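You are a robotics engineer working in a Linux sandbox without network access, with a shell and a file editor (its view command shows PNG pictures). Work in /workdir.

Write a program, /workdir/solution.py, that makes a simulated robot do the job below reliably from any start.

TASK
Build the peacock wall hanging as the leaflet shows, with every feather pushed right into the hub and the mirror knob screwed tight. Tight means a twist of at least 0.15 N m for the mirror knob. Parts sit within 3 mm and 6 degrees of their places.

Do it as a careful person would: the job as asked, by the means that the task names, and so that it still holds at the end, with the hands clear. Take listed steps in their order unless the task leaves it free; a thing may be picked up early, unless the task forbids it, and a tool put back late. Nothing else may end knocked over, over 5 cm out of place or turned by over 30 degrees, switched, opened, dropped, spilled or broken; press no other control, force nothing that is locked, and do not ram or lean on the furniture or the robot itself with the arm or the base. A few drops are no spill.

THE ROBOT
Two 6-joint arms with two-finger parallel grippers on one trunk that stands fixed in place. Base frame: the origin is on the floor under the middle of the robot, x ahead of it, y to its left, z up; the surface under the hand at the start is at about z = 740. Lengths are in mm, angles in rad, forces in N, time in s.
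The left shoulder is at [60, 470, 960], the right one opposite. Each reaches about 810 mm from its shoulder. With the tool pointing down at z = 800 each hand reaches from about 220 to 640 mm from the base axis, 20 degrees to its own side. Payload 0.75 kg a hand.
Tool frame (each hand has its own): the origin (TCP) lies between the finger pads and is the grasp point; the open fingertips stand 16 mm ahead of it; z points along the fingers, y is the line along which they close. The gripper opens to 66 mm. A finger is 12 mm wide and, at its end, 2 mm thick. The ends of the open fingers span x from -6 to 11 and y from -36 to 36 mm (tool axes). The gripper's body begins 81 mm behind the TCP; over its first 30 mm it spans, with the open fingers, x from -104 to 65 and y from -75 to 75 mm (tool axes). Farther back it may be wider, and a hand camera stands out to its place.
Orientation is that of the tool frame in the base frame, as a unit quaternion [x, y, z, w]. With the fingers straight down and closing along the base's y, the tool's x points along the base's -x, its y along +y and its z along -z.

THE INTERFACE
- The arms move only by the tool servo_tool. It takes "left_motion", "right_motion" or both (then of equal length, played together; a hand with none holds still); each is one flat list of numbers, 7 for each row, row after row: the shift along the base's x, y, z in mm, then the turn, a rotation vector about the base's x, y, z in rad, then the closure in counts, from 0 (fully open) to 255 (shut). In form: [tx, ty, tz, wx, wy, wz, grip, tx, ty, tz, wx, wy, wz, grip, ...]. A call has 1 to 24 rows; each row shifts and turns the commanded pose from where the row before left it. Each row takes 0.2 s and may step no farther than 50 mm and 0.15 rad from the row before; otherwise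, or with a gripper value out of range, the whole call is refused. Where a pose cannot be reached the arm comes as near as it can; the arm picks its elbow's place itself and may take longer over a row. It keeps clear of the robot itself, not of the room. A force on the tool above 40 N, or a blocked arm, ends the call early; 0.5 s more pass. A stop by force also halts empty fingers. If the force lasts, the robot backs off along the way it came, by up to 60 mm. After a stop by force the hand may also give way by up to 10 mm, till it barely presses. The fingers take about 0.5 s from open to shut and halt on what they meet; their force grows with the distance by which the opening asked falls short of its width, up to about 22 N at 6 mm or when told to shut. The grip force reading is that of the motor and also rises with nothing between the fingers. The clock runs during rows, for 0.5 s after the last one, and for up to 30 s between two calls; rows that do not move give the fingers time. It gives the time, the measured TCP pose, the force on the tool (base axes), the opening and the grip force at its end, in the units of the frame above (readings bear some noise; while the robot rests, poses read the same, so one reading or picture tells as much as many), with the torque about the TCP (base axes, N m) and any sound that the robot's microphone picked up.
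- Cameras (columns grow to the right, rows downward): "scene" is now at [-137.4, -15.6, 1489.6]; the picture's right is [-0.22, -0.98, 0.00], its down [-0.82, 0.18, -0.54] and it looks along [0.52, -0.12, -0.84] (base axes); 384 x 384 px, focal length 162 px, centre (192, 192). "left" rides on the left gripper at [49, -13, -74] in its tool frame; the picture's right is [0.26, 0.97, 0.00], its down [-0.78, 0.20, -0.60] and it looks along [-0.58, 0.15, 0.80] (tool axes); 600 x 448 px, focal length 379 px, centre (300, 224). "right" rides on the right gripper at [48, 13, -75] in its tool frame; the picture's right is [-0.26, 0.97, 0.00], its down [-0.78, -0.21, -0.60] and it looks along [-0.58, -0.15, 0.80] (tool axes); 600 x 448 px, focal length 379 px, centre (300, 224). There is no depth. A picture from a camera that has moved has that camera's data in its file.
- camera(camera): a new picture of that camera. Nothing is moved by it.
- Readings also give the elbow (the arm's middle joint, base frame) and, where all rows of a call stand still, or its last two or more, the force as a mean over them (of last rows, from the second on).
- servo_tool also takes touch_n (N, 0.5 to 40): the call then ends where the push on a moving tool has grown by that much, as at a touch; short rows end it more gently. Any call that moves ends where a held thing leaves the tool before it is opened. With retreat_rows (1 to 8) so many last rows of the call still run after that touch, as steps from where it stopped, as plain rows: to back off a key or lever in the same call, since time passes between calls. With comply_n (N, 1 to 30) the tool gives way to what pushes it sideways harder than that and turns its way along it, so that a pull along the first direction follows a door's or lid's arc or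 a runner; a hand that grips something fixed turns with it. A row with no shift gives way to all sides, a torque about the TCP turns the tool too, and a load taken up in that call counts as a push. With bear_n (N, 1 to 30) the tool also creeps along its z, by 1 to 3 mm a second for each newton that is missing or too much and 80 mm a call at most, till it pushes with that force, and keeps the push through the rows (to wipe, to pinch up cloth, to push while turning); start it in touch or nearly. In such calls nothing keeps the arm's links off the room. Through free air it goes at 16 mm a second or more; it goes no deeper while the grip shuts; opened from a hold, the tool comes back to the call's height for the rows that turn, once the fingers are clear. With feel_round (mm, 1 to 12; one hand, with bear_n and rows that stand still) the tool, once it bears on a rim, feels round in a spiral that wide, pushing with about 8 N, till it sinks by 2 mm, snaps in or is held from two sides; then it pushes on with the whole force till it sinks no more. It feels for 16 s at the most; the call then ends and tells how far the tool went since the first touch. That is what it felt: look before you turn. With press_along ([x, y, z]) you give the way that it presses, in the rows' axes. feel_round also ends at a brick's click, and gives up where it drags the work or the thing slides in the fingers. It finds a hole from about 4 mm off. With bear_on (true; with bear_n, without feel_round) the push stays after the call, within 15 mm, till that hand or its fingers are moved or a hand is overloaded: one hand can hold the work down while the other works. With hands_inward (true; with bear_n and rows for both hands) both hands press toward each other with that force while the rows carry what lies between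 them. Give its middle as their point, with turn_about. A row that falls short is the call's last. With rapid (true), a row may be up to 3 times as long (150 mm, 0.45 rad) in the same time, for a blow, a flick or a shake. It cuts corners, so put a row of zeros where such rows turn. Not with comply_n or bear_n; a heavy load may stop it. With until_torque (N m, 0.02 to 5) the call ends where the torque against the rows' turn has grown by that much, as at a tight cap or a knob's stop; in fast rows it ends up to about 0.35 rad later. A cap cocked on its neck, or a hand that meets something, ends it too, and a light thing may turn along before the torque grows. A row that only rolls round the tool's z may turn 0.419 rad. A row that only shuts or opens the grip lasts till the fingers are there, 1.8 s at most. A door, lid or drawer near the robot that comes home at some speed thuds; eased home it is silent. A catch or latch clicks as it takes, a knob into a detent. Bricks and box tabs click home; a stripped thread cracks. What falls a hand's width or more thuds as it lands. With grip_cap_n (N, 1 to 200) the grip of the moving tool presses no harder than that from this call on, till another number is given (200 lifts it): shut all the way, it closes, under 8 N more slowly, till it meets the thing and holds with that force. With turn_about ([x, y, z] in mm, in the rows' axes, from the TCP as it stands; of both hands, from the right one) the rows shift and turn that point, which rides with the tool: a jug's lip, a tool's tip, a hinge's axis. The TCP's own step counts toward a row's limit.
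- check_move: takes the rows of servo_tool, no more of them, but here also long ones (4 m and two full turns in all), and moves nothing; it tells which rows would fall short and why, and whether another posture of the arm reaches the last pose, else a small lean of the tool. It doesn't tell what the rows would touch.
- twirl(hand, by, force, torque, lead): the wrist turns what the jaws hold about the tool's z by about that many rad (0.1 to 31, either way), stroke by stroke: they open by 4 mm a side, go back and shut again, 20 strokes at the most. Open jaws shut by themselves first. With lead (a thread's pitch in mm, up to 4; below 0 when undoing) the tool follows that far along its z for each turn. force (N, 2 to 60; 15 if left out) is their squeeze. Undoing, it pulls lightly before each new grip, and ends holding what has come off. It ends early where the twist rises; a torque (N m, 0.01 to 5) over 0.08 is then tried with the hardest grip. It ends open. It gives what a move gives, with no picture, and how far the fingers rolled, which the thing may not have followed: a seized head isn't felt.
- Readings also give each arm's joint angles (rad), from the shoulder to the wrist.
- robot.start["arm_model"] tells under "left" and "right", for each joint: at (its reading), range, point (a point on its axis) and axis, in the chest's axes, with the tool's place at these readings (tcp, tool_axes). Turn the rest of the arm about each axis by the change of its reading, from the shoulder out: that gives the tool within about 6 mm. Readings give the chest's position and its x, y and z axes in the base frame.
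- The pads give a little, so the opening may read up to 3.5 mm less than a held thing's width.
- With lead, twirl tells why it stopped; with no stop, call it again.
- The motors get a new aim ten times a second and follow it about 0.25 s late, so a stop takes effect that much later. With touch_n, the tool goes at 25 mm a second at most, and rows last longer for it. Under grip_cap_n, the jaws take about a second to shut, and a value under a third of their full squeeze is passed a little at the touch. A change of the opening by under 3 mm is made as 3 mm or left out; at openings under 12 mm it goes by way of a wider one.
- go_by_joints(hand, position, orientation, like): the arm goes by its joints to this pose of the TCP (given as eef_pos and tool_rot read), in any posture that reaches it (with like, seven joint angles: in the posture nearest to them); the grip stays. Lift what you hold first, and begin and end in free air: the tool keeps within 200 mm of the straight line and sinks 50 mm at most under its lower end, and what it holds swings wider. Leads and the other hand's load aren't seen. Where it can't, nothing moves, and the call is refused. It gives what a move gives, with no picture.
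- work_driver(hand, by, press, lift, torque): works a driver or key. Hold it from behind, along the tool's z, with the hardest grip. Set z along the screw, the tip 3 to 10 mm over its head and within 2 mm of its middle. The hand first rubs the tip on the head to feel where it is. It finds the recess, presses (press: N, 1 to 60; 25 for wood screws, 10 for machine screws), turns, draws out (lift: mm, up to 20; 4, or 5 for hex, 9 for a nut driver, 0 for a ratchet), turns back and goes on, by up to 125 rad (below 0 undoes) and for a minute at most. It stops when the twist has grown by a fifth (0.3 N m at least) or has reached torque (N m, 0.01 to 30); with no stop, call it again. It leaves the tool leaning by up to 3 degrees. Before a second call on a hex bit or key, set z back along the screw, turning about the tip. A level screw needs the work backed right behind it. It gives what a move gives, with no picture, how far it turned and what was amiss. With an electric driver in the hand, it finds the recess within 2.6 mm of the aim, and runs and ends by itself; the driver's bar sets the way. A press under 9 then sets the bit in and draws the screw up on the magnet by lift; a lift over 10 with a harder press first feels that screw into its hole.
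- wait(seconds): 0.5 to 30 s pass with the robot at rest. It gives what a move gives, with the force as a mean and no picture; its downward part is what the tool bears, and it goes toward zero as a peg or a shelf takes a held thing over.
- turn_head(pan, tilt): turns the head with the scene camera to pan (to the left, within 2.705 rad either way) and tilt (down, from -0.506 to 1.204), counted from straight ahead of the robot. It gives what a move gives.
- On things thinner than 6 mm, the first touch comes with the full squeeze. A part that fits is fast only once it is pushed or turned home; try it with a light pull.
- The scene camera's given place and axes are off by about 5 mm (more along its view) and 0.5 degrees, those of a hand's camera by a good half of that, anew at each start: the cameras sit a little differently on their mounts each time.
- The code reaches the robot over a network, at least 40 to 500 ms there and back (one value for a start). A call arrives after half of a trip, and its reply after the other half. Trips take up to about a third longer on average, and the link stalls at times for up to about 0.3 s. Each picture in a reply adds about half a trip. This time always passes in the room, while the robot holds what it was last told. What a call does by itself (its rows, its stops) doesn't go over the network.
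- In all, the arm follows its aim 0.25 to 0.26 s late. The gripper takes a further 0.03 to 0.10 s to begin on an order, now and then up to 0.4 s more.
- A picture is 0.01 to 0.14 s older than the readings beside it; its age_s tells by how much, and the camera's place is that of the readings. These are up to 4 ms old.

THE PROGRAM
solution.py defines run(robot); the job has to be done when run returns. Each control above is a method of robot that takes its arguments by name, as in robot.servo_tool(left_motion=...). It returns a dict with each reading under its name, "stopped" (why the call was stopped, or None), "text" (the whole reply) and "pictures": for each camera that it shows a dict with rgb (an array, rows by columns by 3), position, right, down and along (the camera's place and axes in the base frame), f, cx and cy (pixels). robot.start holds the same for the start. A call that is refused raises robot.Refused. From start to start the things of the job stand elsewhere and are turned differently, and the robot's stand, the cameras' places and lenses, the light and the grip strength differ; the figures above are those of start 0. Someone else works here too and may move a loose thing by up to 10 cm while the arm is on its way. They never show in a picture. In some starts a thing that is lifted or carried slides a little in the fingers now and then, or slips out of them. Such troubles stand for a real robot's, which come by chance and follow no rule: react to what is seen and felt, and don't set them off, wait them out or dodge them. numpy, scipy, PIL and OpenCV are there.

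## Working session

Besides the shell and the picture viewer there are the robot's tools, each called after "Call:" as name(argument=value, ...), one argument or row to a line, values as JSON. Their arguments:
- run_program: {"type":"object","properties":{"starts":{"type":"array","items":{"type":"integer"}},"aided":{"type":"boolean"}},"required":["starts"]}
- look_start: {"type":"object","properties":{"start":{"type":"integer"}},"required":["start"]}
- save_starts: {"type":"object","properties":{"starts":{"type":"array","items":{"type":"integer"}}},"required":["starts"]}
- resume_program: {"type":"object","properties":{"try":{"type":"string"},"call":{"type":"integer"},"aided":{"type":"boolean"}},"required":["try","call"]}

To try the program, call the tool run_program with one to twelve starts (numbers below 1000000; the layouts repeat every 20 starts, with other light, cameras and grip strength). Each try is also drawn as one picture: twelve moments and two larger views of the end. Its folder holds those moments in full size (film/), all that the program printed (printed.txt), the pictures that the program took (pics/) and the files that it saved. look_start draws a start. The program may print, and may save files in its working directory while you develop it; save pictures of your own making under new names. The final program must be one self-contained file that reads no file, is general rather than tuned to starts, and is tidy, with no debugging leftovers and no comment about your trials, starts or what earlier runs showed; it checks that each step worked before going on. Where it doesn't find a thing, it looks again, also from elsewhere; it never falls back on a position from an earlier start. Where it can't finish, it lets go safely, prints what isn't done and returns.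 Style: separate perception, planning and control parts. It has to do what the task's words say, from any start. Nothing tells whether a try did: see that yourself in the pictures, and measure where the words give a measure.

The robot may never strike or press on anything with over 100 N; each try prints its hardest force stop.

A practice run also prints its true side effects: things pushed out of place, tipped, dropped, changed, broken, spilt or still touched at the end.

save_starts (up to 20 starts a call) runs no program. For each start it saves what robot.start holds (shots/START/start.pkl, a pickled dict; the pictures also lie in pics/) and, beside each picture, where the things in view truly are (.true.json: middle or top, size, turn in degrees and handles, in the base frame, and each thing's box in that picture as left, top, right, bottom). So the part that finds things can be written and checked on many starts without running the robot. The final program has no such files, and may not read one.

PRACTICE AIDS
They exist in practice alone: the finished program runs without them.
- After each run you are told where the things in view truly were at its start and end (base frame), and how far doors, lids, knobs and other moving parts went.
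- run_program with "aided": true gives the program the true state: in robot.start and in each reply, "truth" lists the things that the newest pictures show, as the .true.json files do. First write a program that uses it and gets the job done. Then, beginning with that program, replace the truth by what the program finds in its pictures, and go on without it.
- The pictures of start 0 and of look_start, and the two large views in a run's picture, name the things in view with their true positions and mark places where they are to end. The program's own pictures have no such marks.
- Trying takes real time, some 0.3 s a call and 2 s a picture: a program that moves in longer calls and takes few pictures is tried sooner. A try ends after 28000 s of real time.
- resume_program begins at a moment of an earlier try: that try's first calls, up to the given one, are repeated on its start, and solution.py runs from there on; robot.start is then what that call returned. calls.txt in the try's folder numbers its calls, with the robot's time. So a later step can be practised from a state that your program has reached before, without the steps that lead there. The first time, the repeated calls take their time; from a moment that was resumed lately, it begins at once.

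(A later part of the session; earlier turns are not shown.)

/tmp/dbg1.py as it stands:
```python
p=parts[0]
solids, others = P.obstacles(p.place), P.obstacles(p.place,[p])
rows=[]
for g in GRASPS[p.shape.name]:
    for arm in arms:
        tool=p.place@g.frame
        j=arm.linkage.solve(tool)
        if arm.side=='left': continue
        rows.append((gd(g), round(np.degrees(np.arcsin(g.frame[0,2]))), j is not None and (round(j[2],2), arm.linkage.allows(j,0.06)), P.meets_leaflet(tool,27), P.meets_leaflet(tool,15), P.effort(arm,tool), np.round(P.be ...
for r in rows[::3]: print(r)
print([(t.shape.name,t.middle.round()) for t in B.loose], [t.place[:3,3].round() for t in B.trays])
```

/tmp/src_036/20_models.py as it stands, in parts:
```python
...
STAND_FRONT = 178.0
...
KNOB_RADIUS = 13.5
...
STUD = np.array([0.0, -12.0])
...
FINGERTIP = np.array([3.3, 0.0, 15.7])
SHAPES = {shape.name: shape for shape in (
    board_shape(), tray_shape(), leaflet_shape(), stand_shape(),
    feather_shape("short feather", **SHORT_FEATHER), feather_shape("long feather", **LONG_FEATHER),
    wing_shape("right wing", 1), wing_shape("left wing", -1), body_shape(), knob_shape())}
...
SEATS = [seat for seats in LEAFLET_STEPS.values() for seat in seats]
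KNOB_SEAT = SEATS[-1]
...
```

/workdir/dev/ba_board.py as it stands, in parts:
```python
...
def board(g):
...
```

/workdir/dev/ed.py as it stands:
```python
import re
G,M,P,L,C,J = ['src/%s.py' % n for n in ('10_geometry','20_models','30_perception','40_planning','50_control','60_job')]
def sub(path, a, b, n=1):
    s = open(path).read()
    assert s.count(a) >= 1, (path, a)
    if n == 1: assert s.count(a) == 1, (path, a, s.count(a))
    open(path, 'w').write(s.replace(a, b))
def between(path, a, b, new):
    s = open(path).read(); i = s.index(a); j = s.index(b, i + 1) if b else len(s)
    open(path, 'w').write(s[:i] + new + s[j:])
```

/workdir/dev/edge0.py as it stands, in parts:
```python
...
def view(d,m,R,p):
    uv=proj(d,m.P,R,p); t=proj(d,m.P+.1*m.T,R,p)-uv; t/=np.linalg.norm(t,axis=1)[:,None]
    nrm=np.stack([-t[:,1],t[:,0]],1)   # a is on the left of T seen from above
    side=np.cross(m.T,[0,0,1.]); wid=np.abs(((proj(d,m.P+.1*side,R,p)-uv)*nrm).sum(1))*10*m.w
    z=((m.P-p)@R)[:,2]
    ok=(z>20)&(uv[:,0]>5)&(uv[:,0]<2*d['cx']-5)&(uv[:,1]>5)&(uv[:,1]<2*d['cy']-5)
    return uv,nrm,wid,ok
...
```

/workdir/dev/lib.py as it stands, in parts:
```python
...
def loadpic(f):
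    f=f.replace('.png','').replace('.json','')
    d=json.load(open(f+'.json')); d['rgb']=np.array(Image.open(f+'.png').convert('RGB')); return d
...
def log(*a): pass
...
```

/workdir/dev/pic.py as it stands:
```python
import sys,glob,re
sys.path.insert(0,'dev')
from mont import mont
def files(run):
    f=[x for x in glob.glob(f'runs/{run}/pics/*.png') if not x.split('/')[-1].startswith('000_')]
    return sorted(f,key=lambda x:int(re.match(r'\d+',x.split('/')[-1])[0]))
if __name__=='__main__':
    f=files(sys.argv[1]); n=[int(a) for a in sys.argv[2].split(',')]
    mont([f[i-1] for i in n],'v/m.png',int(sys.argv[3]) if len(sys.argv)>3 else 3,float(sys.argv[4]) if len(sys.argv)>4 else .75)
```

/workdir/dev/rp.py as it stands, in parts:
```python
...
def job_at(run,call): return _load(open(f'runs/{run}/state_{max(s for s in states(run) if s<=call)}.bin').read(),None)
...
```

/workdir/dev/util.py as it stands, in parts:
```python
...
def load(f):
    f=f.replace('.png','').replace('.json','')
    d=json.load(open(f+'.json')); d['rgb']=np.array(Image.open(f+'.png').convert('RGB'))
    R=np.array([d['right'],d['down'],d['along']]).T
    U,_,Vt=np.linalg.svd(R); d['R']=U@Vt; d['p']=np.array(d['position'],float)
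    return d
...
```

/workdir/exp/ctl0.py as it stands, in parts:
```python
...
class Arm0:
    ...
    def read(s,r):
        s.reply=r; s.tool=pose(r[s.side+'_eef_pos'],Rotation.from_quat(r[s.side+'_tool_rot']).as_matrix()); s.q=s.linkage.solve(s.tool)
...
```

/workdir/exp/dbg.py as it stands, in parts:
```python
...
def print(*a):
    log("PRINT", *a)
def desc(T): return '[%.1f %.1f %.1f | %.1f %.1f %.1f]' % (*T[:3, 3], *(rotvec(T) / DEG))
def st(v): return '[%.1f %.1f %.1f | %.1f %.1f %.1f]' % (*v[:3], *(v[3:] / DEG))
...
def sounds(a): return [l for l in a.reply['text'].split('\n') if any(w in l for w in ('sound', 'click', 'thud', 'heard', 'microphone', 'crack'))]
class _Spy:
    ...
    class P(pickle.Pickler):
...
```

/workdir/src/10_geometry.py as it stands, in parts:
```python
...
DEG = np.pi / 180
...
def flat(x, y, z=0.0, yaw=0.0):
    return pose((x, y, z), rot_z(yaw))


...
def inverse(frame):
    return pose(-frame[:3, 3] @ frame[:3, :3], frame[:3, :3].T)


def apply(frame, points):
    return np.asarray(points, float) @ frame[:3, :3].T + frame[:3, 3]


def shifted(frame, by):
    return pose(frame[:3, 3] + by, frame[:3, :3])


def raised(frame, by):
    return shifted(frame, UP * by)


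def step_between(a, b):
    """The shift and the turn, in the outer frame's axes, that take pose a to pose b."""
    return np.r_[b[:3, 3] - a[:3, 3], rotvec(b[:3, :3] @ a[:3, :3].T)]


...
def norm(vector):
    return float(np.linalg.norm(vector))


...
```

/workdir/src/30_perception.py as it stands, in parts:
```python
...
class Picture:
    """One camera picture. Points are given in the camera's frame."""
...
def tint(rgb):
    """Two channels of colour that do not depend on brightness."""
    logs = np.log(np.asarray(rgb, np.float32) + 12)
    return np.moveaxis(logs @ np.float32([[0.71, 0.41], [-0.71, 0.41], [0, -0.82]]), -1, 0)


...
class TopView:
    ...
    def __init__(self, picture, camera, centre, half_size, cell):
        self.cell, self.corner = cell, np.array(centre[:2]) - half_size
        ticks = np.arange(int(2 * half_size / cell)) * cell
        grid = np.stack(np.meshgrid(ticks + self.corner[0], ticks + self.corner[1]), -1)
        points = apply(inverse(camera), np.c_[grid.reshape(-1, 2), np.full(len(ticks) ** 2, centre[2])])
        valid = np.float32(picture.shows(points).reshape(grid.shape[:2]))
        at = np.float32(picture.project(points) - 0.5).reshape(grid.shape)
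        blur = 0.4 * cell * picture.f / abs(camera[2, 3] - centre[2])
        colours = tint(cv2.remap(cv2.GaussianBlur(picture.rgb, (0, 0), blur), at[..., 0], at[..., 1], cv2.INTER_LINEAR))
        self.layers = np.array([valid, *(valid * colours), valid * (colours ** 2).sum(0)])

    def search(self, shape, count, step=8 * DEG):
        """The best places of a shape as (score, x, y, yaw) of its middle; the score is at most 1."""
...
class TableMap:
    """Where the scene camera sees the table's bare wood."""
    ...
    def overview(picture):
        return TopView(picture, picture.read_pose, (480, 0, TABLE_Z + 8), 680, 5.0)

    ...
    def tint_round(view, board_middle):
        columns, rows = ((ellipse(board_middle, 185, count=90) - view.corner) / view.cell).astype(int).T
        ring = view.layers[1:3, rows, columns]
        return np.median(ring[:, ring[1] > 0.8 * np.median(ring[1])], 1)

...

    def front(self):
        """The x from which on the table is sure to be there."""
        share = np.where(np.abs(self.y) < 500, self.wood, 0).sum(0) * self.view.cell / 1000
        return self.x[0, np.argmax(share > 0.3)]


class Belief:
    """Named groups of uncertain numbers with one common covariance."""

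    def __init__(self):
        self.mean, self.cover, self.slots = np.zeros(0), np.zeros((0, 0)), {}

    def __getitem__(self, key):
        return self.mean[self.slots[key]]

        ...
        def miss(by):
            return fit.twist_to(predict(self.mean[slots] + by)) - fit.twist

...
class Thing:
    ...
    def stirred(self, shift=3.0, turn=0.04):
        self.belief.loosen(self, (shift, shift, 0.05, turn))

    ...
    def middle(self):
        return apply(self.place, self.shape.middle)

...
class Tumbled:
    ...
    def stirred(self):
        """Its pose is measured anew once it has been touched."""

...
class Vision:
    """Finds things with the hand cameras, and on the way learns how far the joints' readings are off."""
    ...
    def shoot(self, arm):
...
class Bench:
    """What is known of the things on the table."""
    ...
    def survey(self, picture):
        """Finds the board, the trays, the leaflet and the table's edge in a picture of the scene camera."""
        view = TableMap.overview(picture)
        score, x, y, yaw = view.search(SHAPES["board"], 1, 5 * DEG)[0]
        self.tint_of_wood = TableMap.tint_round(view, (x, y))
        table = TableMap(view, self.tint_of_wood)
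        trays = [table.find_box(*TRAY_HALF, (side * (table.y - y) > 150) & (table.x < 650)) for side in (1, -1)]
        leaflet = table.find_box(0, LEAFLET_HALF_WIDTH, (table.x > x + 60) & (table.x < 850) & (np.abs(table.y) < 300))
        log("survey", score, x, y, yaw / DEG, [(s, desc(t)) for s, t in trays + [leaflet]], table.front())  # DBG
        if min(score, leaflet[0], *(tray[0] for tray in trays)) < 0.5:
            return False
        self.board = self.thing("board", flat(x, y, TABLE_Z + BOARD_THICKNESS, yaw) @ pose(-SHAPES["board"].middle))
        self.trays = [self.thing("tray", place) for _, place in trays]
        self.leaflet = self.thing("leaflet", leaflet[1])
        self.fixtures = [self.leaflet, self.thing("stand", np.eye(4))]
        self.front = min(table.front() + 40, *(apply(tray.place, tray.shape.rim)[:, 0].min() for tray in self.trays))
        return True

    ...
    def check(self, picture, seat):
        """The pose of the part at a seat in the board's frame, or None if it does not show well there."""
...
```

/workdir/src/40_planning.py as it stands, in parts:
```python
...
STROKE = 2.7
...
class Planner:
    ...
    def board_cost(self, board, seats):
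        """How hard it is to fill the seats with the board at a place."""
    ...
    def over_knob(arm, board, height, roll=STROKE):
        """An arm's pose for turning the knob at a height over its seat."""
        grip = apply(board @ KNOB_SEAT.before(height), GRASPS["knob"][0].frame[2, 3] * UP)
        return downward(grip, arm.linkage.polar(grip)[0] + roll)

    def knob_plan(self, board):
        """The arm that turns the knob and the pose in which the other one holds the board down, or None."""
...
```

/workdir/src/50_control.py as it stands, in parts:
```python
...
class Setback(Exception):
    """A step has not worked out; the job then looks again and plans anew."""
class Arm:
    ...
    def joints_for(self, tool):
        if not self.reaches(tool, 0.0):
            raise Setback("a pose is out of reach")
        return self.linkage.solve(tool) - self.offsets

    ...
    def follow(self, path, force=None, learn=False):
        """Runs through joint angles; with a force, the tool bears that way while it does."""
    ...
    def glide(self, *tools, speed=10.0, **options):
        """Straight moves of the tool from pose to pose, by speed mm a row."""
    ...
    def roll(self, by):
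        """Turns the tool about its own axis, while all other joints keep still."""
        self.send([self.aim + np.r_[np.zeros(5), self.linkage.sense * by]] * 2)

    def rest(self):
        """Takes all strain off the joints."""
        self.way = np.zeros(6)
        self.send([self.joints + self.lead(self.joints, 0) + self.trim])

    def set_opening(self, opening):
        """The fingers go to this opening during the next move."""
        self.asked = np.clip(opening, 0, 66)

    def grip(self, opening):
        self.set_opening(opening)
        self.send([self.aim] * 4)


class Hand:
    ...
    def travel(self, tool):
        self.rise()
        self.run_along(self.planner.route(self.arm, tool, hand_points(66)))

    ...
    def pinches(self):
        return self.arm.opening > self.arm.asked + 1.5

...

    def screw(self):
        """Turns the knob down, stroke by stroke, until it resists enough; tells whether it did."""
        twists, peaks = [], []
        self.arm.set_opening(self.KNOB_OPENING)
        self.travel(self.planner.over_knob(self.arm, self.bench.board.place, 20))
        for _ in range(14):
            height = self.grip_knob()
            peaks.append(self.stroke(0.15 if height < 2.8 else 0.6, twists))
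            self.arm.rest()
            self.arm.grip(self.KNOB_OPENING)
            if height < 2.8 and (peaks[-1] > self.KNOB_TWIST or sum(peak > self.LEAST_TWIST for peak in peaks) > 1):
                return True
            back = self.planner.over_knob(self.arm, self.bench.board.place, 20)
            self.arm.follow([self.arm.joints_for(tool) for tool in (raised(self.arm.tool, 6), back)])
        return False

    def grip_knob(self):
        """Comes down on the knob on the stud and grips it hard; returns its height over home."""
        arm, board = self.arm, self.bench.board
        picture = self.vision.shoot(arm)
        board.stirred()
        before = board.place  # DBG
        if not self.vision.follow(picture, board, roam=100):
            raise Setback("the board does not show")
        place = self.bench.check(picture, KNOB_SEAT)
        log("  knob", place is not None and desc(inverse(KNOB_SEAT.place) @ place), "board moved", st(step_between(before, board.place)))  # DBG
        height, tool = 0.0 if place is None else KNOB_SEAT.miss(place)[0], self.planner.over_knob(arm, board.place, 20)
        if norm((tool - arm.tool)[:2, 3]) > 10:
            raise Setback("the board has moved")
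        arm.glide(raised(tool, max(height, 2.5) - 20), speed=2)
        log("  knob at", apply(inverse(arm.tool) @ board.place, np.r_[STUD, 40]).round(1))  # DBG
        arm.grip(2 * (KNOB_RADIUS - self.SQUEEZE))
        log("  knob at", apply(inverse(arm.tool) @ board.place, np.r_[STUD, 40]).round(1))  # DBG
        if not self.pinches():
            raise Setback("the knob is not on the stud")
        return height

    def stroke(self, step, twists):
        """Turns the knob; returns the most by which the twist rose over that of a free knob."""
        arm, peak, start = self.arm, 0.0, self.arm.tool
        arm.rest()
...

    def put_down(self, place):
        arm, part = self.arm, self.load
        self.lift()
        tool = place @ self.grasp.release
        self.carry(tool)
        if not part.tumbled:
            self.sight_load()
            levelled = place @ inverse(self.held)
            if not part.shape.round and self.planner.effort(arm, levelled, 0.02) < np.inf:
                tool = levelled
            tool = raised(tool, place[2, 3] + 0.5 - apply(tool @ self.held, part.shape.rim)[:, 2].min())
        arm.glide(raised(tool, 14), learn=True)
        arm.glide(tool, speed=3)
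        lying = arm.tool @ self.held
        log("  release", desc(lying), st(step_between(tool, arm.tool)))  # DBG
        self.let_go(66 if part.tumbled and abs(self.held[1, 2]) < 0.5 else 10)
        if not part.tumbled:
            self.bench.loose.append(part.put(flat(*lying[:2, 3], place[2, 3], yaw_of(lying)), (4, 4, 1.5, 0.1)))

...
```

```bash
cd /workdir && python3 - <<'E'
exec(open('dev/ed.py').read())
sub(P,'''        colours = tint(cv2.remap(cv2.GaussianBlur(picture.rgb, (0, 0), blur), at[..., 0], at[..., 1], cv2.INTER_LINEAR))
''','''        self.rgb = cv2.remap(cv2.GaussianBlur(picture.rgb, (0, 0), blur), at[..., 0], at[..., 1], cv2.INTER_LINEAR)
        colours = tint(self.rgb)
''')
E
cat > dev/t_front.py <<'E'
exec(open('dev/lib.py').read())
import os
np.set_printoptions(linewidth=250)
first=True
for run in sys.argv[1:]:
    run=run.split('/')[-1]
    fs=sorted(glob.glob(f'runs/{run}/pics/*scene.png'))
    if len(fs)<2: continue
    pic=Picture(loadpic(fs[1])); view=TableMap.overview(pic)
    score,x,y,yaw=view.search(SHAPES['board'],1,5*DEG)[0]
    t=TableMap(view,TableMap.tint_round(view,(x,y)))
    T,S=pickle.load(open(f'runs/{run}/truth.pkl','rb'))
    n0=min(k for k in T if T[k] and any('board' in q['name'] for q in T[k]) and sum('tray' in q['name'] for q in T[k])==2)
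    b=[q for q in T[n0] if 'board' in q['name']][0]
    mins=[apply(flat(*q['centre'][:2],0,q['yaw']*DEG+np.pi/2),SHAPES['tray'].rim)[:,0].min() for q in T[n0] if 'tray' in q['name']]
    rows=np.abs(t.y[:,0])<620
    c0=int((190-t.x[0,0])/5); cs=slice(c0,c0+30)
    L=np.log(view.rgb[rows]+12.0)
    d=np.median(np.linalg.norm(L[:,2:]-L[:,:-2],axis=2),0)
    if first: print(' '*11,' '.join('%3d'%v for v in t.x[0,cs])); first=False
    print('%11s'%run,' '.join('%3d'%v for v in d[c0-1:c0+29]*100),'| err %3.0f trays %.0f'%(x-b['centre'][0],min(mins)))
E
python3 dev/t_front.py runs/040_* runs/036_* runs/033_*
```

```text
            190 195 200 205 210 215 220 225 230 235 240 245 250 255 260 265 270 275 280 285 290 295 300 305 310 315 320 325 330 335
040_start41   3   3   2   6  16  68 119  48  12   4   5   6   6   8   8   5   5   4   4   5   4   6   3   3   3   4   3   3   3   3 | err   8 trays 210
040_start42   3   2   2   7  24  98 123  31  10   5   4   5   4   4   5   3   5   3   2   5   4   4   3   3   3   4   3   4   3   2 | err   8 trays 210
040_start44   5   5   5   6   9  17  57  38  56  82  42   7   4   6   5   5   4   4   4   5   5   5   5   5   6   5   5   4   4   5 | err  12 trays 254
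040_start46   1   1   2   5  23  76  49  12  14  13   8   5   7   7  25  45  25  46  75  35   4   2   3   3   2   3   4   3   4   4 | err   3 trays 308
040_start47   5   4   4   4   5  11  28  80  49  20  15  14  10  13  11  15  20  23  18  76  75  12   5   4   4   4   4   4   4   3 | err  18 trays 319
040_start48   3   3   3   4   8  20  89  42  55 105  54   7   5   4   3   4   5   4   6   7   5   5   3   5   5   2   4   3   3   4 | err   8 trays 270
040_start49   3   3   2   3  11  37 126 145  13  11   6   4   5   5   9   5   7   6   3   5   4   6   4   3   2   4   3   3   3   2 | err  13 trays 220
040_start50   2   2   2   5  10  55  71  28  62  85  24   4   7   5   3   3   4   4   4   5   5   5   4   4   5   3   3   2   2   3 | err   4 trays 253
040_start52   2   2   3   7  25  31  15   7  11  16  11   8   5   5  21  40  24  75  99  41   5   3   2   2   2   3   3   3   3   4 | err  10 trays 317
040_start53   2   2   2   2   2   2   8  19  70  82  31  10   7   5   5   4   3   4   3   3   2   3   2   3   3   3   2   2   2   2 | err  26 trays 203
040_start56   2   2   2   9  20  77  60  17  28  30  14   7   8   9  12  24  17  19  86  47   5   3   3   6   4   3   3   3   4   6 | err   6 trays 339
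040_start59   2   2   2   2   2   3   8  29  49  38  19  13  10   7   7  11  16  28  25  50  57  73   9   5   4   4   3   2   3   4 | err  14 trays 322
036_start21  16  64  80  34  10   5   6   6   4   5   5   6   6   4   5   5   4   5   5   3   3   3   3   3   3   3   3   3   3   2 | err -12 trays 210
036_start23   1   1   5  17  43  25   8  18  27  13   6   4   7  18  40  37  84  95  47   4   4   4   4   3   3   3   2   5   6   5 | err  -1 trays 313
036_start26   2   2   2   2   3   9  34  56  24  12  11   9   5   5   5  16  35  30  57  89  57  13   2   1   3   4   4   3   3   3 | err   8 trays 308
036_start29  10  19  91 104  20  11   6   5   5   4   6   6   4   4   3   4   6   6   3   2   2   3   3   3   3   3   3   2   3   2 | err -12 trays 220
036_start30   3   3   3   3   4   9  37  63  32  66  84  30   6   6   6   4   2   4   3   4   5   5   7   6   5   5   4   3   3   2 | err  19 trays 254
036_start32   2   2   2   2   2   5  14  46  36  14  11  11   8   7   7   8  11  32  28  87  97  42   9   3   3   2   3   3   3   2 | err  20 trays 317
036_start33   2   3   2   3   4  14  42 118  61  11   8   6   6   4   3   4   4   3   2   3   3   3   4   4   2   4   3   3   4   4 | err  11 trays 203
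036_start34   2   2   2   4  33  64 151  75  13   7   6   6   7   5   9   5   5   4   2   5   6   5   4   3   3   2   2   3   3   3 | err  11 trays 215
036_start36   2   1   1   1   2   4  21  42  33  20  15  10   6   5   6   7  30  43  39 120 120  40   4   3   4   2   2   2   3   3 | err  16 trays 339
036_start38   2   1   1   2   2   5  22  38  23  22  20  10   7   6   6   6  27  37  38  99  89  31   6   4   4   2   2   3   3   5 | err  13 trays 326
036_start39   2   2   2   2   2   1   1   2   5  15  45  22  28  24  18   7   8   6   9  20  40  31  72  79  30  10   5   4   3   4 | err  39 trays 322
 033_start0   2   2   2   8  26 127 109  28   6   4   3   6   5   9   5   5   3   2   3   3   5   3   2   2   2   4   3   3   2   2 | err   2 trays 211
033_start11   3   2   3   4  12  30  40  71  77  48  13   3   3   4   4   4   3   3   3   5   6   6   6   5   5   4   3   4   4   3 | err   8 trays 280
033_start15   3   8  30  53  25  12  15  14  10   6  10  13  23  31  46  73  64  14   3   4   3   3   4   5   3   3   3   7  12   8 | err -11 trays 305
033_start17   5   3   4   5  12  64  74  25  98  77   9   3   3   3   3   4   4   3   4   6   5   7   8  12  12  14  16   5   5   7 | err   4 trays 268
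033_start19   3   3   8  24  60  31  26  29   9   7   8   8   9  41  45  14  84  70   6   7   5   4   3   3   5   4   9   7   6   5 | err  -6 trays 322
 033_start2   2   2   2   7  14  56 104  49  14   7   4   4   4   4   4   2   3   3   3   3   2   3   3   2   2   3   2   2   2   2 | err   8 trays 210
 033_start4   2   3   2   5  10  51  45  58 100 117  18   5   7   4   4   3   4   4   4   5   5   6   4   3   5   3   5   4   3   5 | err  12 trays 254
 033_start5   2   2   2   3  18  37  47  35 103  98  29   4   3   2   3   3   2   3   4   8   5   6   5   5   5   3   4   3   3   3 | err   5 trays 268
 033_start7   2   3   5  12  37  48  15   8  16  18  12  10  10  13  20  54  84 163 137  45  12   4   4   4   3   3   4   3   3   4 | err   3 trays 319
 033_start8   4   4   5   7  20  40  66  83  54  48  13   3   3   4   4   4   4   4   6   4   5   4   5   5   4   5   4   3   4   2 | err   8 trays 270
```

```bash
cd /workdir && grep "board cost" runs/040_start52/log.txt | cut -c1-200; for r in runs/040_*; do echo $r $(grep -c "MOVE .* board" $r/log.txt); done; cat dev/t_plan2.py
```

```text
  44/019   board cost 164.27681063501498 [(np.float64(20.6), [-120.0, -40.0]), (np.float64(20.8), [-140.0, 20.0])]
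  57/022   board cost 136.8531248869144 [(np.float64(22.0), [-100.0, 20.0]), (np.float64(23.8), [-100.0, -60.0])]
  71/025   board cost 81.33333333333333 [(np.float64(22.4), [-60.0, 0.0]), (np.float64(23.2), [-60.0, 20.0])]
  84/028   board cost 42.10250070413776 [(np.float64(22.9), [0.0, 20.0]), (np.float64(24.3), [0.0, -20.0])]
  98/031   board cost 42.68129574430776 [(np.float64(20.6), [20.0, -60.0]), (np.float64(21.3), [20.0, 0.0])]
 112/034   board cost 41.048928603715005 [(np.float64(21.2), [0.0, 20.0]), (np.float64(23.1), [20.0, -20.0])]
 127/037   board cost 42.075930891229596 [(np.float64(21.2), [20.0, -40.0]), (np.float64(24.8), [20.0, -60.0])]
 141/040   board cost 19.195524477662577 [(np.float64(22.1), [-20.0, 60.0]), (np.float64(23.2), [-20.0, 40.0])]
 401/122   board cost 28.0 [(np.float64(9.9), [-20.0, -40.0]), (np.float64(11.0), [-40.0, -40.0])]
runs/040_start41 2
runs/040_start42 5
runs/040_start44 2
runs/040_start46 3
runs/040_start47 4
runs/040_start48 2
runs/040_start49 1
runs/040_start50 5
runs/040_start52 8
runs/040_start53 1
runs/040_start56 6
runs/040_start59 8
exec(open('dev/lay.py').read().split("if __name__")[0])
_put=Thing.put; Thing.put=lambda s,p,d=(1,1,1,.01): _put(s,p,d)
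VERB=len(sys.argv)>2
def log(*a): print(*a) if VERB else None
class FakeArm:
    def __init__(s,S,side,R): s.side=side; s.linkage=Linkage(S,side); s.offsets=R.normal(size=6)*(.012,.01,.01,.03,.025,.035); s.joints=np.zeros(6)
for seed in eval(sys.argv[1]):
    s=seed%20; R=np.random.default_rng(seed)
    S=start_of(s); arms=[FakeArm(S,h,R) for h in('left','right')]; V=Vision(None,arms); B=Bench(V); t0=time.time()
    assert B.survey(Picture(S['pictures']['scene'])); wings=['right wing','left wing']; sv=B.board.middle
    for t in truths(s):
        if 'board' in t['name']: B.board.put(truth_pose(t)[1])
    B.realign((sv-B.board.middle)*(1,1,0))
    for t in truths(s):
        if 'tray' in t['name']: B.trays[0 if 'long' in t['name'] else 1].put(flat(*t['centre'][:2],740,t['yaw']*DEG+np.pi/2)); continue
        n,T=truth_pose(t,wings.pop() if 'wing' in t['name'] else None)
        if n!='board': B.loose.append(B.thing(n,T))
    if not B.parts(SHAPES['knob']): B.loose.append(B.thing('knob',shifted(B.parts(SHAPES['body'])[0].place,(-100,0,0))))
    P=Planner(B,arms); out=[]; drags=8
    def jolt(sh,yaw,by=np.zeros(3)):
        old=B.board.place; B.board.put(shifted(old@flat(*R.normal(size=2)*sh,0,R.normal()*yaw*DEG),by))
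        for p in B.loose:
            if p.place[2,3]>748: p.put(B.board.place@inverse(old)@p.place)
    def displace(p):
        for _ in range(50):
            T=shifted(p.place,heading(R.uniform(0,6.3))*R.uniform(40,100))@flat(0,0,0,R.normal()*0.5); rim=apply(T,p.shape.rim); lv=B.ground(rim[0])
            hi=[(a,f) for a,f in B.solids([p]) if f[2,3]+a.top>lv+3]
            if rim[:,0].min()>B.front-20 and abs(rim[:,1]).max()<620 and all(B.ground(q)==lv for q in rim) and lv<749 and clearance(rim-UP*50,hi)>4:
                p.put(flat(*T[:2,3],lv,yaw_of(T))); return
    for p in R.choice(B.loose,2): displace(p)
    steps=list(LEAFLET_STEPS.values())+['knob','refit','refit']
    for seats in steps:
        if seats=='knob':
            for it in range(6):
                if P.knob_plan(B.board.place): out.append('K'); jolt(8,4); break
                m=P.board_move([KNOB_SEAT])
                if m is None: out.append('STUCK-knob'); break
                out.append('D'); jolt(2,1.5,(m.place-m.thing.place)[:3,3])
            continue
        if seats=='refit':
            seats=[SEATS[R.integers(9)]]; B.mark(seats[0],False); by=R.choice([3,8,22]); out.append('F%d+%d'%(SEATS.index(seats[0]),by))
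            B.loose.append(B.thing(seats[0].shape.name,B.board.place@seats[0].before(by)))
        for it in range(25):
            op=[x for x in seats if x not in B.filled]
            if not op: break
            parts=[p for p in B.loose if any(p.shape is x.shape for x in op)]
            m=P.board_move(SEATS) if drags and not B.filled else None
            drags=drags-1 if m else 0
            m=m or P.next_move(parts,op) or P.board_move(op)
            if m is None or it==24:
                out.append('STUCK' if m is None else 'LOOP')
                print('  board',B.board.place[:3,3].round(),round(yaw_of(B.board.place)/DEG),'leaflet',B.leaflet.place[:3,3].round(),'front',round(B.front),[SEATS.index(x) for x in op],[(p.middle.round(),round(yaw_of(p.place)/DEG),len(P.picks(p,GRASPS[p.shape.name]))) for p in parts],P.board_cost(B.board.place,op))
                if VERB and os.path.exists('/tmp/dbg1.py'): exec(open('/tmp/dbg1.py').read())
                for x in op: B.mark(x,True)
                for p in parts: B.loose.remove(p)
                break
            if m.thing is B.board: out.append('D%s%s'%(m.arm.side[0],(m.place-m.thing.place)[:2,3].round().astype(int).tolist())); jolt(3,1.5,(m.place-m.thing.place)[:3,3])
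            elif m.seat:
                out.append('%s%.0f'%(m.arm.side[0],m.cost)); B.loose.remove(m.thing); B.mark(m.seat,True)
                jolt(1,0.5,-(B.board.place@m.seat.place)[:3,0]*R.uniform(0,4)*m.seat.slides)
            elif m.nudges: out.append('N%s'%(m.arm.side[0])); m.thing.put(m.place)
            else: out.append('R%s'%(m.arm.side[0])); m.thing.put(m.place@flat(*R.normal(size=2)*2,0,R.normal()*0.03))
        out.append('|')
    print(seed,' '.join(out).replace(', ',','),'oh%.0f'%(B.front-apply(B.board.place,B.board.shape.rim)[:,0].min()),'%.0fs'%(time.time()-t0),flush=True)
```

```bash
cd /workdir && cat dev/rp.py; ls runs/040_start52/state_* | head -12; cat > /tmp/t1.py <<'E'
exec(open('dev/rp.py').read())
for run,call in (('040_start52',84),('040_start52',98),('040_start52',112),('040_start52',127)):
    job=job_at(run,call); P=job.planner; B=job.bench
    b=B.board.place
    print(desc(b),B.front,'knob',P.knob_plan(b) is not None,[round(P.board_cost(b,[s]),1) for s in SEATS])
job=job_at('040_start52',84); P=job.planner; B=job.bench; b=B.board.place
for dx in range(-30,41,10):
    print(dx,' '.join('%3.0f'%P.board_cost(shifted(b,(dx,dy,0)),SEATS) for dy in range(-80,61,10)))
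E
python3 /tmp/t1.py
```

```text
exec(open('dev/lib.py').read())
import io, zlib, base64, re
sys.path.insert(0,'dev')
from pic import files
def st(v): return '[%.1f %.1f %.1f | %.1f %.1f %.1f]' % (*v[:3], *(v[3:] / DEG))
def gd(g): return 'w%.0f lean(%.0f %.0f)' % (g.width, *np.degrees(np.arcsin(g.frame[:2, 2])))
_CALLS=[0,0]
_d=open('exp/dbg.py').read(); exec(_d[_d.index('def _names'):_d.index('_SHOTS = {}')])
def states(run): return sorted(int(re.findall(r'\d+',f)[-1]) for f in glob.glob(f'runs/{run}/state_*.bin'))
def job_at(run,call): return _load(open(f'runs/{run}/state_{max(s for s in states(run) if s<=call)}.bin').read(),None)
def shot(run,n,job,opening=66):
    f=files(run)[n-1]; side='left' if 'left' in f else 'right'; arm=[a for a in job.hands if a.side==side][0]
    S=start_of(int(run.split('start')[1])%20); p=Picture(loadpic(f)); p.arm=arm
    given=inverse(arm.linkage.forward(joints_of(S[side+'_joint angles'])))@Picture(S['pictures'][side]).read_pose
    p.joints=arm.linkage.solve(p.read_pose@inverse(given)); blockf(p,job.vision.mounts[arm],opening); return p
def recorded(run,n):
    """picture n with the recorded camera, board, load"""
    T,S=pickle.load(open(f'runs/{run}/truth.pkl','rb')); s=S[n]; p=Picture(loadpic(files(run)[n-1])); blockf(p,s['mount'],s['opening'])
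    if s['load']: p.solids=[(pr,inverse(s['mount'])@s['held']@at) for pr,at in SHAPES[s['load']].solids]
    return p,s,T.get(n)
runs/040_start52/state_112.bin
runs/040_start52/state_1146.bin
runs/040_start52/state_127.bin
runs/040_start52/state_1342.bin
runs/040_start52/state_141.bin
runs/040_start52/state_164.bin
runs/040_start52/state_187.bin
runs/040_start52/state_212.bin
runs/040_start52/state_229.bin
runs/040_start52/state_254.bin
runs/040_start52/state_286.bin
runs/040_start52/state_312.bin
[355.6 -2.6 750.3 | -0.0 -0.0 -165.0] 257.88338587124883 knob True [0.0, 0.0, 0.0, np.float64(1.1), np.float64(3.1), 4.0, 4.0, 4.0, 24.0, np.float64(0.0), 0.0, np.float64(0.0), 0.0]
[350.7 20.3 750.2 | -0.0 -0.0 -166.6] 257.88338587124883 knob True [0.0, 0.0, 0.0, np.float64(1.7), 24.0, np.float64(3.1), 4.0, 4.0, np.float64(3.1), np.float64(0.0), 0.4, np.float64(0.0), 0.0]
[355.9 -10.0 750.4 | -0.0 -0.0 -165.9] 257.88338587124883 knob True [0.0, 0.0, 0.0, np.float64(0.1), np.float64(3.1), 4.0, 4.0, 4.0, 24.0, np.float64(0.0), np.float64(0.0), np.float64(0.0), 0.0]
[351.0 12.1 750.4 | -0.0 -0.0 -168.1] 257.88338587124883 knob True [0.0, 0.0, 0.0, np.float64(1.1), 24.0, np.float64(3.1), 4.0, 4.0, np.float64(3.1), np.float64(0.0), np.float64(0.4), np.float64(0.0), 0.0]
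-30  41  41  41  42  42  42  43  40  40  38  38  36  35  37  37
-20  40  40  41  41  41  42  43  40  39  38  38  36  36  37  36
-10  40  41  41  41  41  43  43  43  40  40  40  39  40  39  37
0  41  41  41  41  23  22  22  39  40  20  21  21  21  19  19
10  24  24  25  26  22  20  24  38  38  23  19  24  24  22  19
20  46  23  24  24  24  22  37  37  38  40  25  25  43  41  21
30  46  47  47  23  25  39  37  38  40  42  47  45  43  44  43
40  47  47  47  49  65  41  38  40  41  63  68  65  47  47  46
```

```bash
cd /workdir && for r in 41 46 47 48 49 50 53 56 59 42 44; do echo "$r: $(grep 'knob at' runs/040_start$r/log.txt | awk 'NR%2==1' | sed 's/.*knob at //; s/  */ /g; s/ [0-9.]*\]/]/; s/\[ /[/' | tr '\n' ' ')"; done; grep -n "^FINGERTIP" -A12 src/20_models.py | head -60
```

```text
41: [-0.7 -1.3] [-0.1 -1.7 18.] [0.6 -1.1] [-0.5 -0.6 17.] [-0. -1.1] [0.7 -0.4] [0.4 -1.1] 
46: [-0.7 -0.1] [0.3 1.4] [2. -1.4] [1.8 0. 16.] [3.1 1.1 15.] [1.4 1.8 18.] [-0.3 0.8 18.] [2.7 0.5] 
47: [0.4 0.9] [1.8 -1.1] [0. -1.2] [0.4 0.4] [1.4 2.8] [0.2 -0.6] [0.2 0.5] [0.3 0.2] [0. 0.1] 
48: [0.3 -0.5] [-1.1 -1.3] [0.1 -0.4] [0.8 -0.9] [-0.1 0.7] [2.4 -0.8] [0.8 0.9] [3.2 -2.] 
49: [-1.1 -1.3] [-1.3 -0.4] [-0.7 -1.3] [-0.4 -0.3] [0. 1.5] [-0.7 0.3] [-0.7 0.6] 
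50: [-1. 0.3] [-1.8 -0.2] [-1.5 -0.] [-0.9 -0.5] [-1.1 -0.5 17.] [-1.5 0.3] [-0.6 0.5 18.] [-1.9 -1.7] [-0.8 0.3] [-1.9 -1.6] [-0.7 -0.4 16.] 
53: [-1. 1.] [-1.3 -1.1 18.] [-1.6 0.6] [-0.7 -0.4] [0.1 -0.2] [-0.8 0.5] [1.9 -1.8] [-0.5 -0.4] 
56: [3.6 -1.] [2.6 1.2] [1.3 1.1] [0.9 1.7] [0.7 1.2] [2.2 0.5] [-0.3 1.5] [0.1 1.3] [1. 1.6] 
59: [-1.1 0.3] [3.5 -1.] [-0.1 -1.6] [2. -1.5] [0.5 -1.5] [3.3 -2. 13.] [-0.4 -1.8] 
42: [1. -1.8] [0.9 -2.1] [-0.4 -3.2] [0.1 -0.8] [-0.5 -0.1] [-0.5 0.1] [1.1 -1.4] [0.7 -0.8] [0.4 0.5] 
44: [0.8 0.6] [0.5 1.5] [0.5 0.7] [0.3 0.1] [-0.5 -0.8] [1.1 0.8] [0.1 -1.5] 
341:FINGERTIP = np.array([3.3, 0.0, 15.7])
342-SHAPES = {shape.name: shape for shape in (
343-    board_shape(), tray_shape(), leaflet_shape(), stand_shape(),
344-    feather_shape("short feather", **SHORT_FEATHER), feather_shape("long feather", **LONG_FEATHER),
345-    wing_shape("right wing", 1), wing_shape("left wing", -1), body_shape(), knob_shape())}
346-
347-
348-class Seat:
349-    """Where a part belongs, in the board's frame. A part without pins slides in along its -x.
350-
351-    gates are the distances from home at which the part meets the slot's mouth or a pin's top.
352-    """
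353-
```

```bash
cd /workdir && for r in 46 53 56 42 50; do echo "== $r"; grep ' roll ' runs/040_start$r/log.txt | sed 's/\[[^]]*\]//' | awk '{split($1,a,"/"); if (a[2]!=last) {printf "\n"; last=a[2]}; printf "%s/%s ", $5*100, $6}' | tail -n 4 | awk '{n=NF; s=""; for(i=(n>12?n-11:1);i<=n;i++) s=s" "$i; print s}'; done
```

```text
== 46
 15/24.8 6/24.8 12/24.8 9/24.8 9/24.8 11/24.8 8/24.7 14/24.8 9/24.8 9/24.8 9/24.8 13/24.8
 8/24.8 8/24.8 10/24.8 11/24.8 7/24.8 11/24.8 15/24.8 13/24.8 13/24.8 8/24.8 7/24.8 12/24.8
 10/24.8 12/24.8 9/24.8 12/24.8 13/24.8 8/24.8 6/24.8 12/24.8 9/24.8 20/25.0 14/25.0 28/25.0
 29/25.9 13/25.9
== 53
 11/25.2 14/25.2 13/24.9 6/24.9 7/24.9 14/24.9 14/24.9 10/24.9 9/24.9 10/24.9 13/24.9 15/24.9
 8/24.9 4/24.9 12/24.9 10/24.9 9/24.9 8/24.9 11/24.9 6/24.9 10/24.9 10/24.9 8/24.9 11/24.9
 14/25.5 17/25.5 14/25.5 11/25.5 11/25.5 13/25.5 17/25.5 11/26.1 19/26.1 28/26.1 23/26.1 3/25.2
 27/24.9 33/24.9 5/24.3
== 56
 14/24.8 15/24.8 13/24.8 15/24.8 11/24.8 9/24.8 10/24.8 9/24.8 8/24.8 7/24.8 10/24.8 6/24.8
 10/24.8 16/24.8 16/24.8 14/24.8 12/24.8 13/24.8 10/24.8 7/24.8 14/24.8 10/25.0 18/25.0 28/25.0
 40/25.6 23/25.8
 44/25.2
== 42
 9/24.8 13/24.8 12/24.8 10/24.8 10/24.8 8/24.8 12/24.8 7/24.8 12/24.8 12/24.8 8/24.8 10/24.8
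 11/25.3 9/25.3 12/25.3 6/25.3 7/25.3 7/25.3 14/25.3 11/25.3 9/25.3 8/25.3 7/25.3 11/25.3
 12/25.8 14/25.8 21/25.8 32/25.8 34/25.8 26/25.7 20/24.8
 19/25.3 20/24.8 38/24.7 49/24.8
== 50
 13/25.9 8/25.1 17/24.8 26/24.8 27/25.1 11/23.8 19/21.3
 22/26.2 21/25.9 10/25.1 5/24.8 29/25.1 30/25.4 14/23.8 14/14.9
 29/25.1 28/25.4 13/23.5
 16/24.8 25/25.1 27/25.4 8/24.3
```

```bash
cd /workdir && python3 - <<'E'
exec(open('dev/ed.py').read())
between(P,'''    def front(self):''','''class Belief:''','''    def front(self, limit):
        """The x at which the table's flat top begins: behind the last long, straight edge short of a limit."""
        logs = np.log(self.view.rgb[np.abs(self.y[:, 0]) < 620] + 12.0)
        steps, x = np.median(np.linalg.norm(logs[:, 2:] - logs[:, :-2], axis=2), 0), self.x[0, 1:-1]
        return min(max(x[(steps > 0.22) & (x > STAND_FRONT) & (x < limit + 20)], default=limit) + 12, limit)


''')
sub(P,'''        log("survey", score, x, y, yaw / DEG, [(s, desc(t)) for s, t in trays + [leaflet]], table.front())  # DBG
''','''        log("survey", score, x, y, yaw / DEG, [(s, desc(t)) for s, t in trays + [leaflet]])  # DBG
''')
sub(P,'''        self.front = min(table.front() + 40, *(apply(tray.place, tray.shape.rim)[:, 0].min() for tray in self.trays))
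''','''        self.front = table.front(min(apply(tray.place, tray.shape.rim)[:, 0].min() for tray in self.trays))
''')
between(C,'''    def screw(self):''','''    def put_down(self, place):''','''    def screw(self):
        """Turns the knob down, stroke by stroke, until it resists enough; tells whether it did.

        A free knob is gripped on the wrist's axis so as not to shake the board, a snug one in the pads' middle.
        """
        twists, peaks, snug = [], [], False
        self.arm.set_opening(self.KNOB_OPENING)
        self.travel(self.planner.over_knob(self.arm, self.bench.board.place, 20))
        for _ in range(16):
            down = self.grip_knob(FINGERTIP[0] * snug) < 2.8
            peak, resisted = self.stroke(0.15 if down else 0.6, twists)
            self.arm.rest()
            self.arm.grip(self.KNOB_OPENING)
            snug = down and (resisted or peak > 0.12)
            peaks.append(peak * down)
            if peaks[-1] > self.KNOB_TWIST or sum(peak > self.LEAST_TWIST for peak in peaks) > 2:
                return True
            back = self.planner.over_knob(self.arm, self.bench.board.place, 20)
            self.arm.follow([self.arm.joints_for(tool) for tool in (raised(self.arm.tool, 6), back)])
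        return False

    def grip_knob(self, off_axis):
        """Comes down on the knob on the stud and grips it hard; returns its height over home."""
        arm, board = self.arm, self.bench.board
        picture = self.vision.shoot(arm)
        board.stirred()
        before = board.place  # DBG
        if not self.vision.follow(picture, board, roam=100):
            raise Setback("the board does not show")
        place = self.bench.check(picture, KNOB_SEAT)
        log("  knob", place is not None and desc(inverse(KNOB_SEAT.place) @ place), "board moved", st(step_between(before, board.place)))  # DBG
        height, tool = 0.0 if place is None else KNOB_SEAT.miss(place)[0], self.planner.over_knob(arm, board.place, 20)
        if norm((tool - arm.tool)[:2, 3]) > 10:
            raise Setback("the board has moved")
        arm.glide(raised(tool, max(height, 2.5) - 20) @ flat(-off_axis, 0), speed=2)
        log("  knob at", apply(inverse(arm.tool) @ board.place, np.r_[STUD, 40]).round(1))  # DBG
        arm.grip(2 * (KNOB_RADIUS - self.SQUEEZE))
        log("  knob at", apply(inverse(arm.tool) @ board.place, np.r_[STUD, 40]).round(1))  # DBG
        if not self.pinches():
            raise Setback("the knob is not on the stud")
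        return height

    def stroke(self, step, twists):
        """Turns the knob; returns the most by which the twist rose over a free knob's, and whether it resisted."""
        arm, peak, start, opening = self.arm, 0.0, self.arm.tool, self.arm.opening
        arm.rest()
        for _ in range(round(2 * STROKE / step)):
            arm.roll(step)
            twists.append(arm.twist)
            rise = arm.twist - np.median(twists)
            peak = max(peak, rise)
            log("    roll %.2f twist %.2f" % ((_ + 1) * step, twists[-1]), arm.reply[arm.side + "_ft_force"], arm.opening, st(step_between(start, arm.tool)), *sounds(arm))  # DBG
            slipping = peak > 0.15 and rise < peak - 0.1 or arm.opening < opening - 2
            if peak > self.KNOB_TWIST or slipping or norm((arm.tool - start)[:2, 3]) > 10:
                return peak, True
        return peak, False

''')
E
grep -n "def flat" -A4 src/10_geometry.py; cat > dev/t_front.py <<'E'
exec(open('dev/lib.py').read())
for run in sys.argv[1:]:
    run=run.split('/')[-1]
    fs=sorted(glob.glob(f'runs/{run}/pics/*scene.png'))
    if len(fs)<2 or not glob.glob(f'runs/{run}/truth.pkl'): continue
    B=Bench(Vision(None,[])); ok=B.survey(Picture(loadpic(fs[1])))
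    T,S=pickle.load(open(f'runs/{run}/truth.pkl','rb'))
    n0=min(k for k in T if T[k] and any('board' in q['name'] for q in T[k]) and sum('tray' in q['name'] for q in T[k])==2)
    b=[q for q in T[n0] if 'board' in q['name']][0]
    print(int(run.split('start')[1])%20,'%.0f'%(B.front-(B.board.middle[0]-b['centre'][0])))
E
python3 dev/t_front.py runs/040_* runs/036_* runs/033_* | sort -n | awk '{a[$1]=a[$1]" "$2} END {for (k in a) print k":"a[k]}' | sort -n | tr '\n' ';'; ls runs/040_start50/state_*; grep -n "holding" runs/040_start50/log.txt | head -2 | cut -c1-60
```

```text
55:def flat(x, y, z=0.0, yaw=0.0):
56-    return pose((x, y, z), rot_z(yaw))
57-
58-
59-def downward(position, yaw):
0: 213;1: 206 206;2: 206 209;3: 293;4: 235 240;5: 247;6: 294 294;7: 284 294;8: 239 244;9: 211 211;10: 238 248;11: 239;12: 287 287;13: 203 208;14: 214;15: 293;16: 291 291;17: 243;18: 294;19: 283 293 293;runs/040_start50/state_106.bin
runs/040_start50/state_130.bin
runs/040_start50/state_153.bin
runs/040_start50/state_169.bin
runs/040_start50/state_197.bin
runs/040_start50/state_209.bin
runs/040_start50/state_236.bin
runs/040_start50/state_268.bin
runs/040_start50/state_291.bin
runs/040_start50/state_315.bin
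runs/040_start50/state_34.bin
runs/040_start50/state_340.bin
runs/040_start50/state_359.bin
runs/040_start50/state_38.bin
runs/040_start50/state_391.bin
runs/040_start50/state_40.bin
runs/040_start50/state_493.bin
runs/040_start50/state_524.bin
runs/040_start50/state_54.bin
runs/040_start50/state_546.bin
runs/040_start50/state_584.bin
runs/040_start50/state_587.bin
runs/040_start50/state_612.bin
runs/040_start50/state_614.bin
runs/040_start50/state_67.bin
runs/040_start50/state_81.bin
1189: 658/201   holding [394.6 -75.2 764.7 | -94.1 -111.3 -3
1400: 867/211   holding [397.5 -69.0 764.6 | -92.0 -112.7 -3
```

```bash
cd /workdir && (python3 dev/t_plan2.py "[3,6,7,12,23,26,27,32,43,46,47,52]" > /tmp/a.txt 2>&1 & python3 dev/t_plan2.py "[15,16,18,19,35,36,38,39,55,56,58,59]" > /tmp/b.txt 2>&1; wait); cat /tmp/a.txt /tmp/b.txt | cut -c1-250
```

```text
3 Dr[-40,-20] Dr[-40,-20] Dr[-40,0] r0 r0 r1 r1 | l0 l0 l0 Rl r5 Dr[20,40] l0 | r0 r0 | r0 | r0 | K F6+3 l0 | F4+3 r0 | oh65 22s
  board [424.  89. 750.] -167 leaflet [697. 129. 740.] front 289 [9] [(array([ 518., -238.,  755.]), 89, 96)] 4.0
  board [424.  89. 750.] -167 leaflet [697. 129. 740.] front 289 [11] [(array([ 573., -292.,  755.]), -92, 62)] 4.0
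6 Dl[-40,-27] Dl[-40,-30] Dl[-40,-20] r0 r0 r1 Rr l1 | l0 l0 l0 l3 Rl l3 | r4 Dl[60,0] STUCK | STUCK | Rr l0 | K F7+3 l2 | F5+8 l0 | oh13 42s
7 Dl[-50,-30] Dr[-40,20] Dr[-20,-40] r0 r0 r0 r1 | l0 Rl r0 Rl r0 Rl r0 Dr[7,47] Dl[0,50] Rl l3 | Rr l0 Rr l1 | r2 | r2 | K F8+22 l4 | F1+8 l1 | oh32 41s
12 Dl[-40,-13] Dr[-40,-10] Dr[-40,-20] r0 r0 r1 Rr r0 | l0 Rl r0 Rl r0 Rl r0 Dr[0,60] Rl l3 | r0 r0 | r0 | r0 | K F0+3 l0 | F1+8 r1 | oh75 27s
23 Dr[-50,-20] Dr[-40,-20] r0 r0 r1 r1 | l0 l0 l0 Rl r5 Dr[10,30] Dr[0,40] l0 | r0 r0 | r0 | r0 | K F5+22 l0 | F8+8 l0 | oh34 23s
  board [369.  79. 750.] -159 leaflet [697. 129. 740.] front 289 [9] [(array([ 573., -210.,  755.]), 80, 67)] 2.394361254390892
26 Dl[-40,-27] Dl[-30,-30] Dl[-40,-20] Dl[0,-20] r0 r0 r1 Rr l2 | l0 l1 l1 l3 Rl l3 | r3 STUCK | r2 | r2 | K F1+22 r1 | F6+3 r0 | oh80 30s
27 Dl[-50,-30] Dr[-40,20] Dl[-40,20] r0 r0 r0 r0 | l0 l1 l3 l3 Rl r0 | r1 Rr r0 | r1 | r0 | K F6+8 r0 | F1+8 l1 | oh79 24s
32 Dr[-40,-13] Dr[-40,-10] Dr[-40,-20] r0 r0 r1 Rr r0 | l0 Rl r0 Rl r0 Rl r0 Rl r4 | r0 r0 | r0 | r0 | K F5+8 r0 | F6+8 r0 | oh65 26s
43 Dr[-50,-20] Dr[-30,-10] Dr[-20,0] r0 r0 r1 r1 | l0 l0 l0 l7 Rl r3 | r0 r0 | r0 | r0 | K F3+3 l1 | F3+8 l0 | oh48 21s
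46 Dl[-40,-27] Dl[-40,-30] Dl[-10,40] Dl[0,20] Dl[-10,-40] Dl[-20,-40] r0 r0 Rr l0 Dl[20,40] Dl[10,50] Rr l3 | l0 l0 l0 l1 Rl l1 | Rr l0 Rr l0 | Rr l0 | Rr l0 | K F3+3 l0 | F1+22 l1 | oh34 29s
47 Dl[-50,-30] Dr[-30,-20] Dr[-40,-20] r0 r0 r0 r2 | l1 Rl r0 Rl r0 Rl r0 Dr[7,53] Dl[0,50] Rl l3 | r2 Dl[10,-40] Rr r1 | r1 | r0 | K F6+22 r0 | F1+8 r1 | oh52 41s
52 Dr[-40,13] Dr[-40,10] Dr[-40,20] Dl[-20,-20] r0 r0 r0 r3 | l3 l3 l3 Dr[30,-40] Rl r0 Rl r0 | r0 r0 | r0 | r0 | K F2+3 r1 | F0+8 l0 | oh55 25s
15 Dl[-40,-7] Dl[-50,-10] Dl[-40,0] r0 r0 Rr l0 Rr l0 | l0 l0 l0 l1 Rl r0 | r0 r0 | r0 | r0 | K F4+22 r0 | F0+8 r0 | oh88 13s
16 Dl[-47,-27] Dl[-50,-30] Dl[-30,-20] Dl[-20,-20] r0 r0 r0 Rr l2 | l0 l0 l3 l3 Rl r0 | r2 Dl[20,-40] r1 | r1 | r0 | K F4+22 l0 | F2+8 r1 | oh34 29s
  board [284.  52. 750.] -93 leaflet [727.  37. 740.] front 289 [5] [(array([786., 349., 750.]), -86, 0)] 1.1390371551121659
18 Dl[-40,7] Dl[-50,10] Dl[-40,40] r0 r0 Rr l0 Rr l0 | l0 l0 l0 l1 STUCK | r0 r0 | r0 | r0 | K F8+3 l0 | F1+8 l1 | oh77 13s
19 Dr[-40,7] Dr[-30,-40] Dr[-20,30] Dr[-20,-20] r0 r0 r1 r2 | l0 l0 l0 Dr[13,40] Dr[-20,-20] Dr[0,20] l3 Rl r3 | r0 r0 | r0 | r0 | K F3+3 l1 | F7+22 l0 | oh58 32s
35 Dl[-40,-7] Dl[-50,-10] Dl[-40,0] r0 r0 Rr l0 Rr l0 | l0 l0 l0 l1 Rl r0 | r0 r0 | r0 | r0 | K F5+8 l0 | F5+8 l0 | oh109 16s
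36 Dl[-47,-27] Dl[-33,-27] Dl[-30,-20] Dl[-40,-40] Dl[0,20] r0 r0 r0 Rr l1 | l0 l3 l3 l3 Rl r0 | r2 Dl[40,-20] Rr l0 | r1 | r1 | K F1+3 r1 | F4+3 l0 | oh32 37s
38 Dr[-47,13] Dl[-50,20] Dl[-60,0] r0 r0 r3 Rr l0 | l0 l0 l0 l1 Rl r0 | r0 r0 | r0 | r0 | K F0+22 r0 | F2+3 l1 | oh88 11s
  board [388. -87. 750.] -5 leaflet [676. -36. 740.] front 298 [4] [(array([742., 288., 750.]), 136, 12)] 5.3081589180636035
39 Dr[-40,7] Dr[-40,10] Dr[-40,0] r0 r1 r2 Rr l0 | l0 l0 l1 l3 Dr[20,-30] STUCK | r0 Nr r0 | r0 | r0 | K F6+22 l0 | F1+3 l1 | oh61 22s
55 Dl[-47,-7] Dl[-40,0] Dl[-20,0] r0 r1 Rr l0 Rr l0 | l0 l0 l1 l2 Rl r0 | r0 r0 | r0 | r0 | K F7+8 l0 | F8+3 l0 | oh84 17s
  board [393. 137. 750.] 163 leaflet [729.  81. 740.] front 286 [8] [(array([817., 484., 750.]), -95, 0)] 1.1390371551121659
56 Dl[-47,-27] Dl[-50,-30] Dl[-30,-10] Dl[-20,-20] Dl[0,20] r0 r0 r0 Dl[20,-40] r0 | l0 l0 Rl r0 Dl[0,47] Rl r0 Dl[0,60] STUCK | Rr l0 Rr l0 | r3 | Rr l0 | K F2+8 l1 | F6+8 l0 | oh49 46s
58 Dl[-47,7] Dl[-50,20] Dl[-40,0] r0 r0 r3 Rr l0 | l0 l0 l0 l3 Rl r0 | r0 r0 | r1 | r0 | K F1+22 r1 | F2+22 l1 | oh77 9s
  board [409. -73. 750.] -9 leaflet [676. -36. 740.] front 298 [4] [(array([742., 288., 750.]), 136, 12)] 7.167272686491549
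59 Dr[-40,7] Dr[-30,-40] Dr[-40,40] r1 r1 r3 r4 | l0 l0 l0 Dr[20,40] l1 Dr[0,-60] STUCK | r0 Nr r0 | r0 | r0 | K F4+22 r3 | F7+3 l0 | oh46 22s
```

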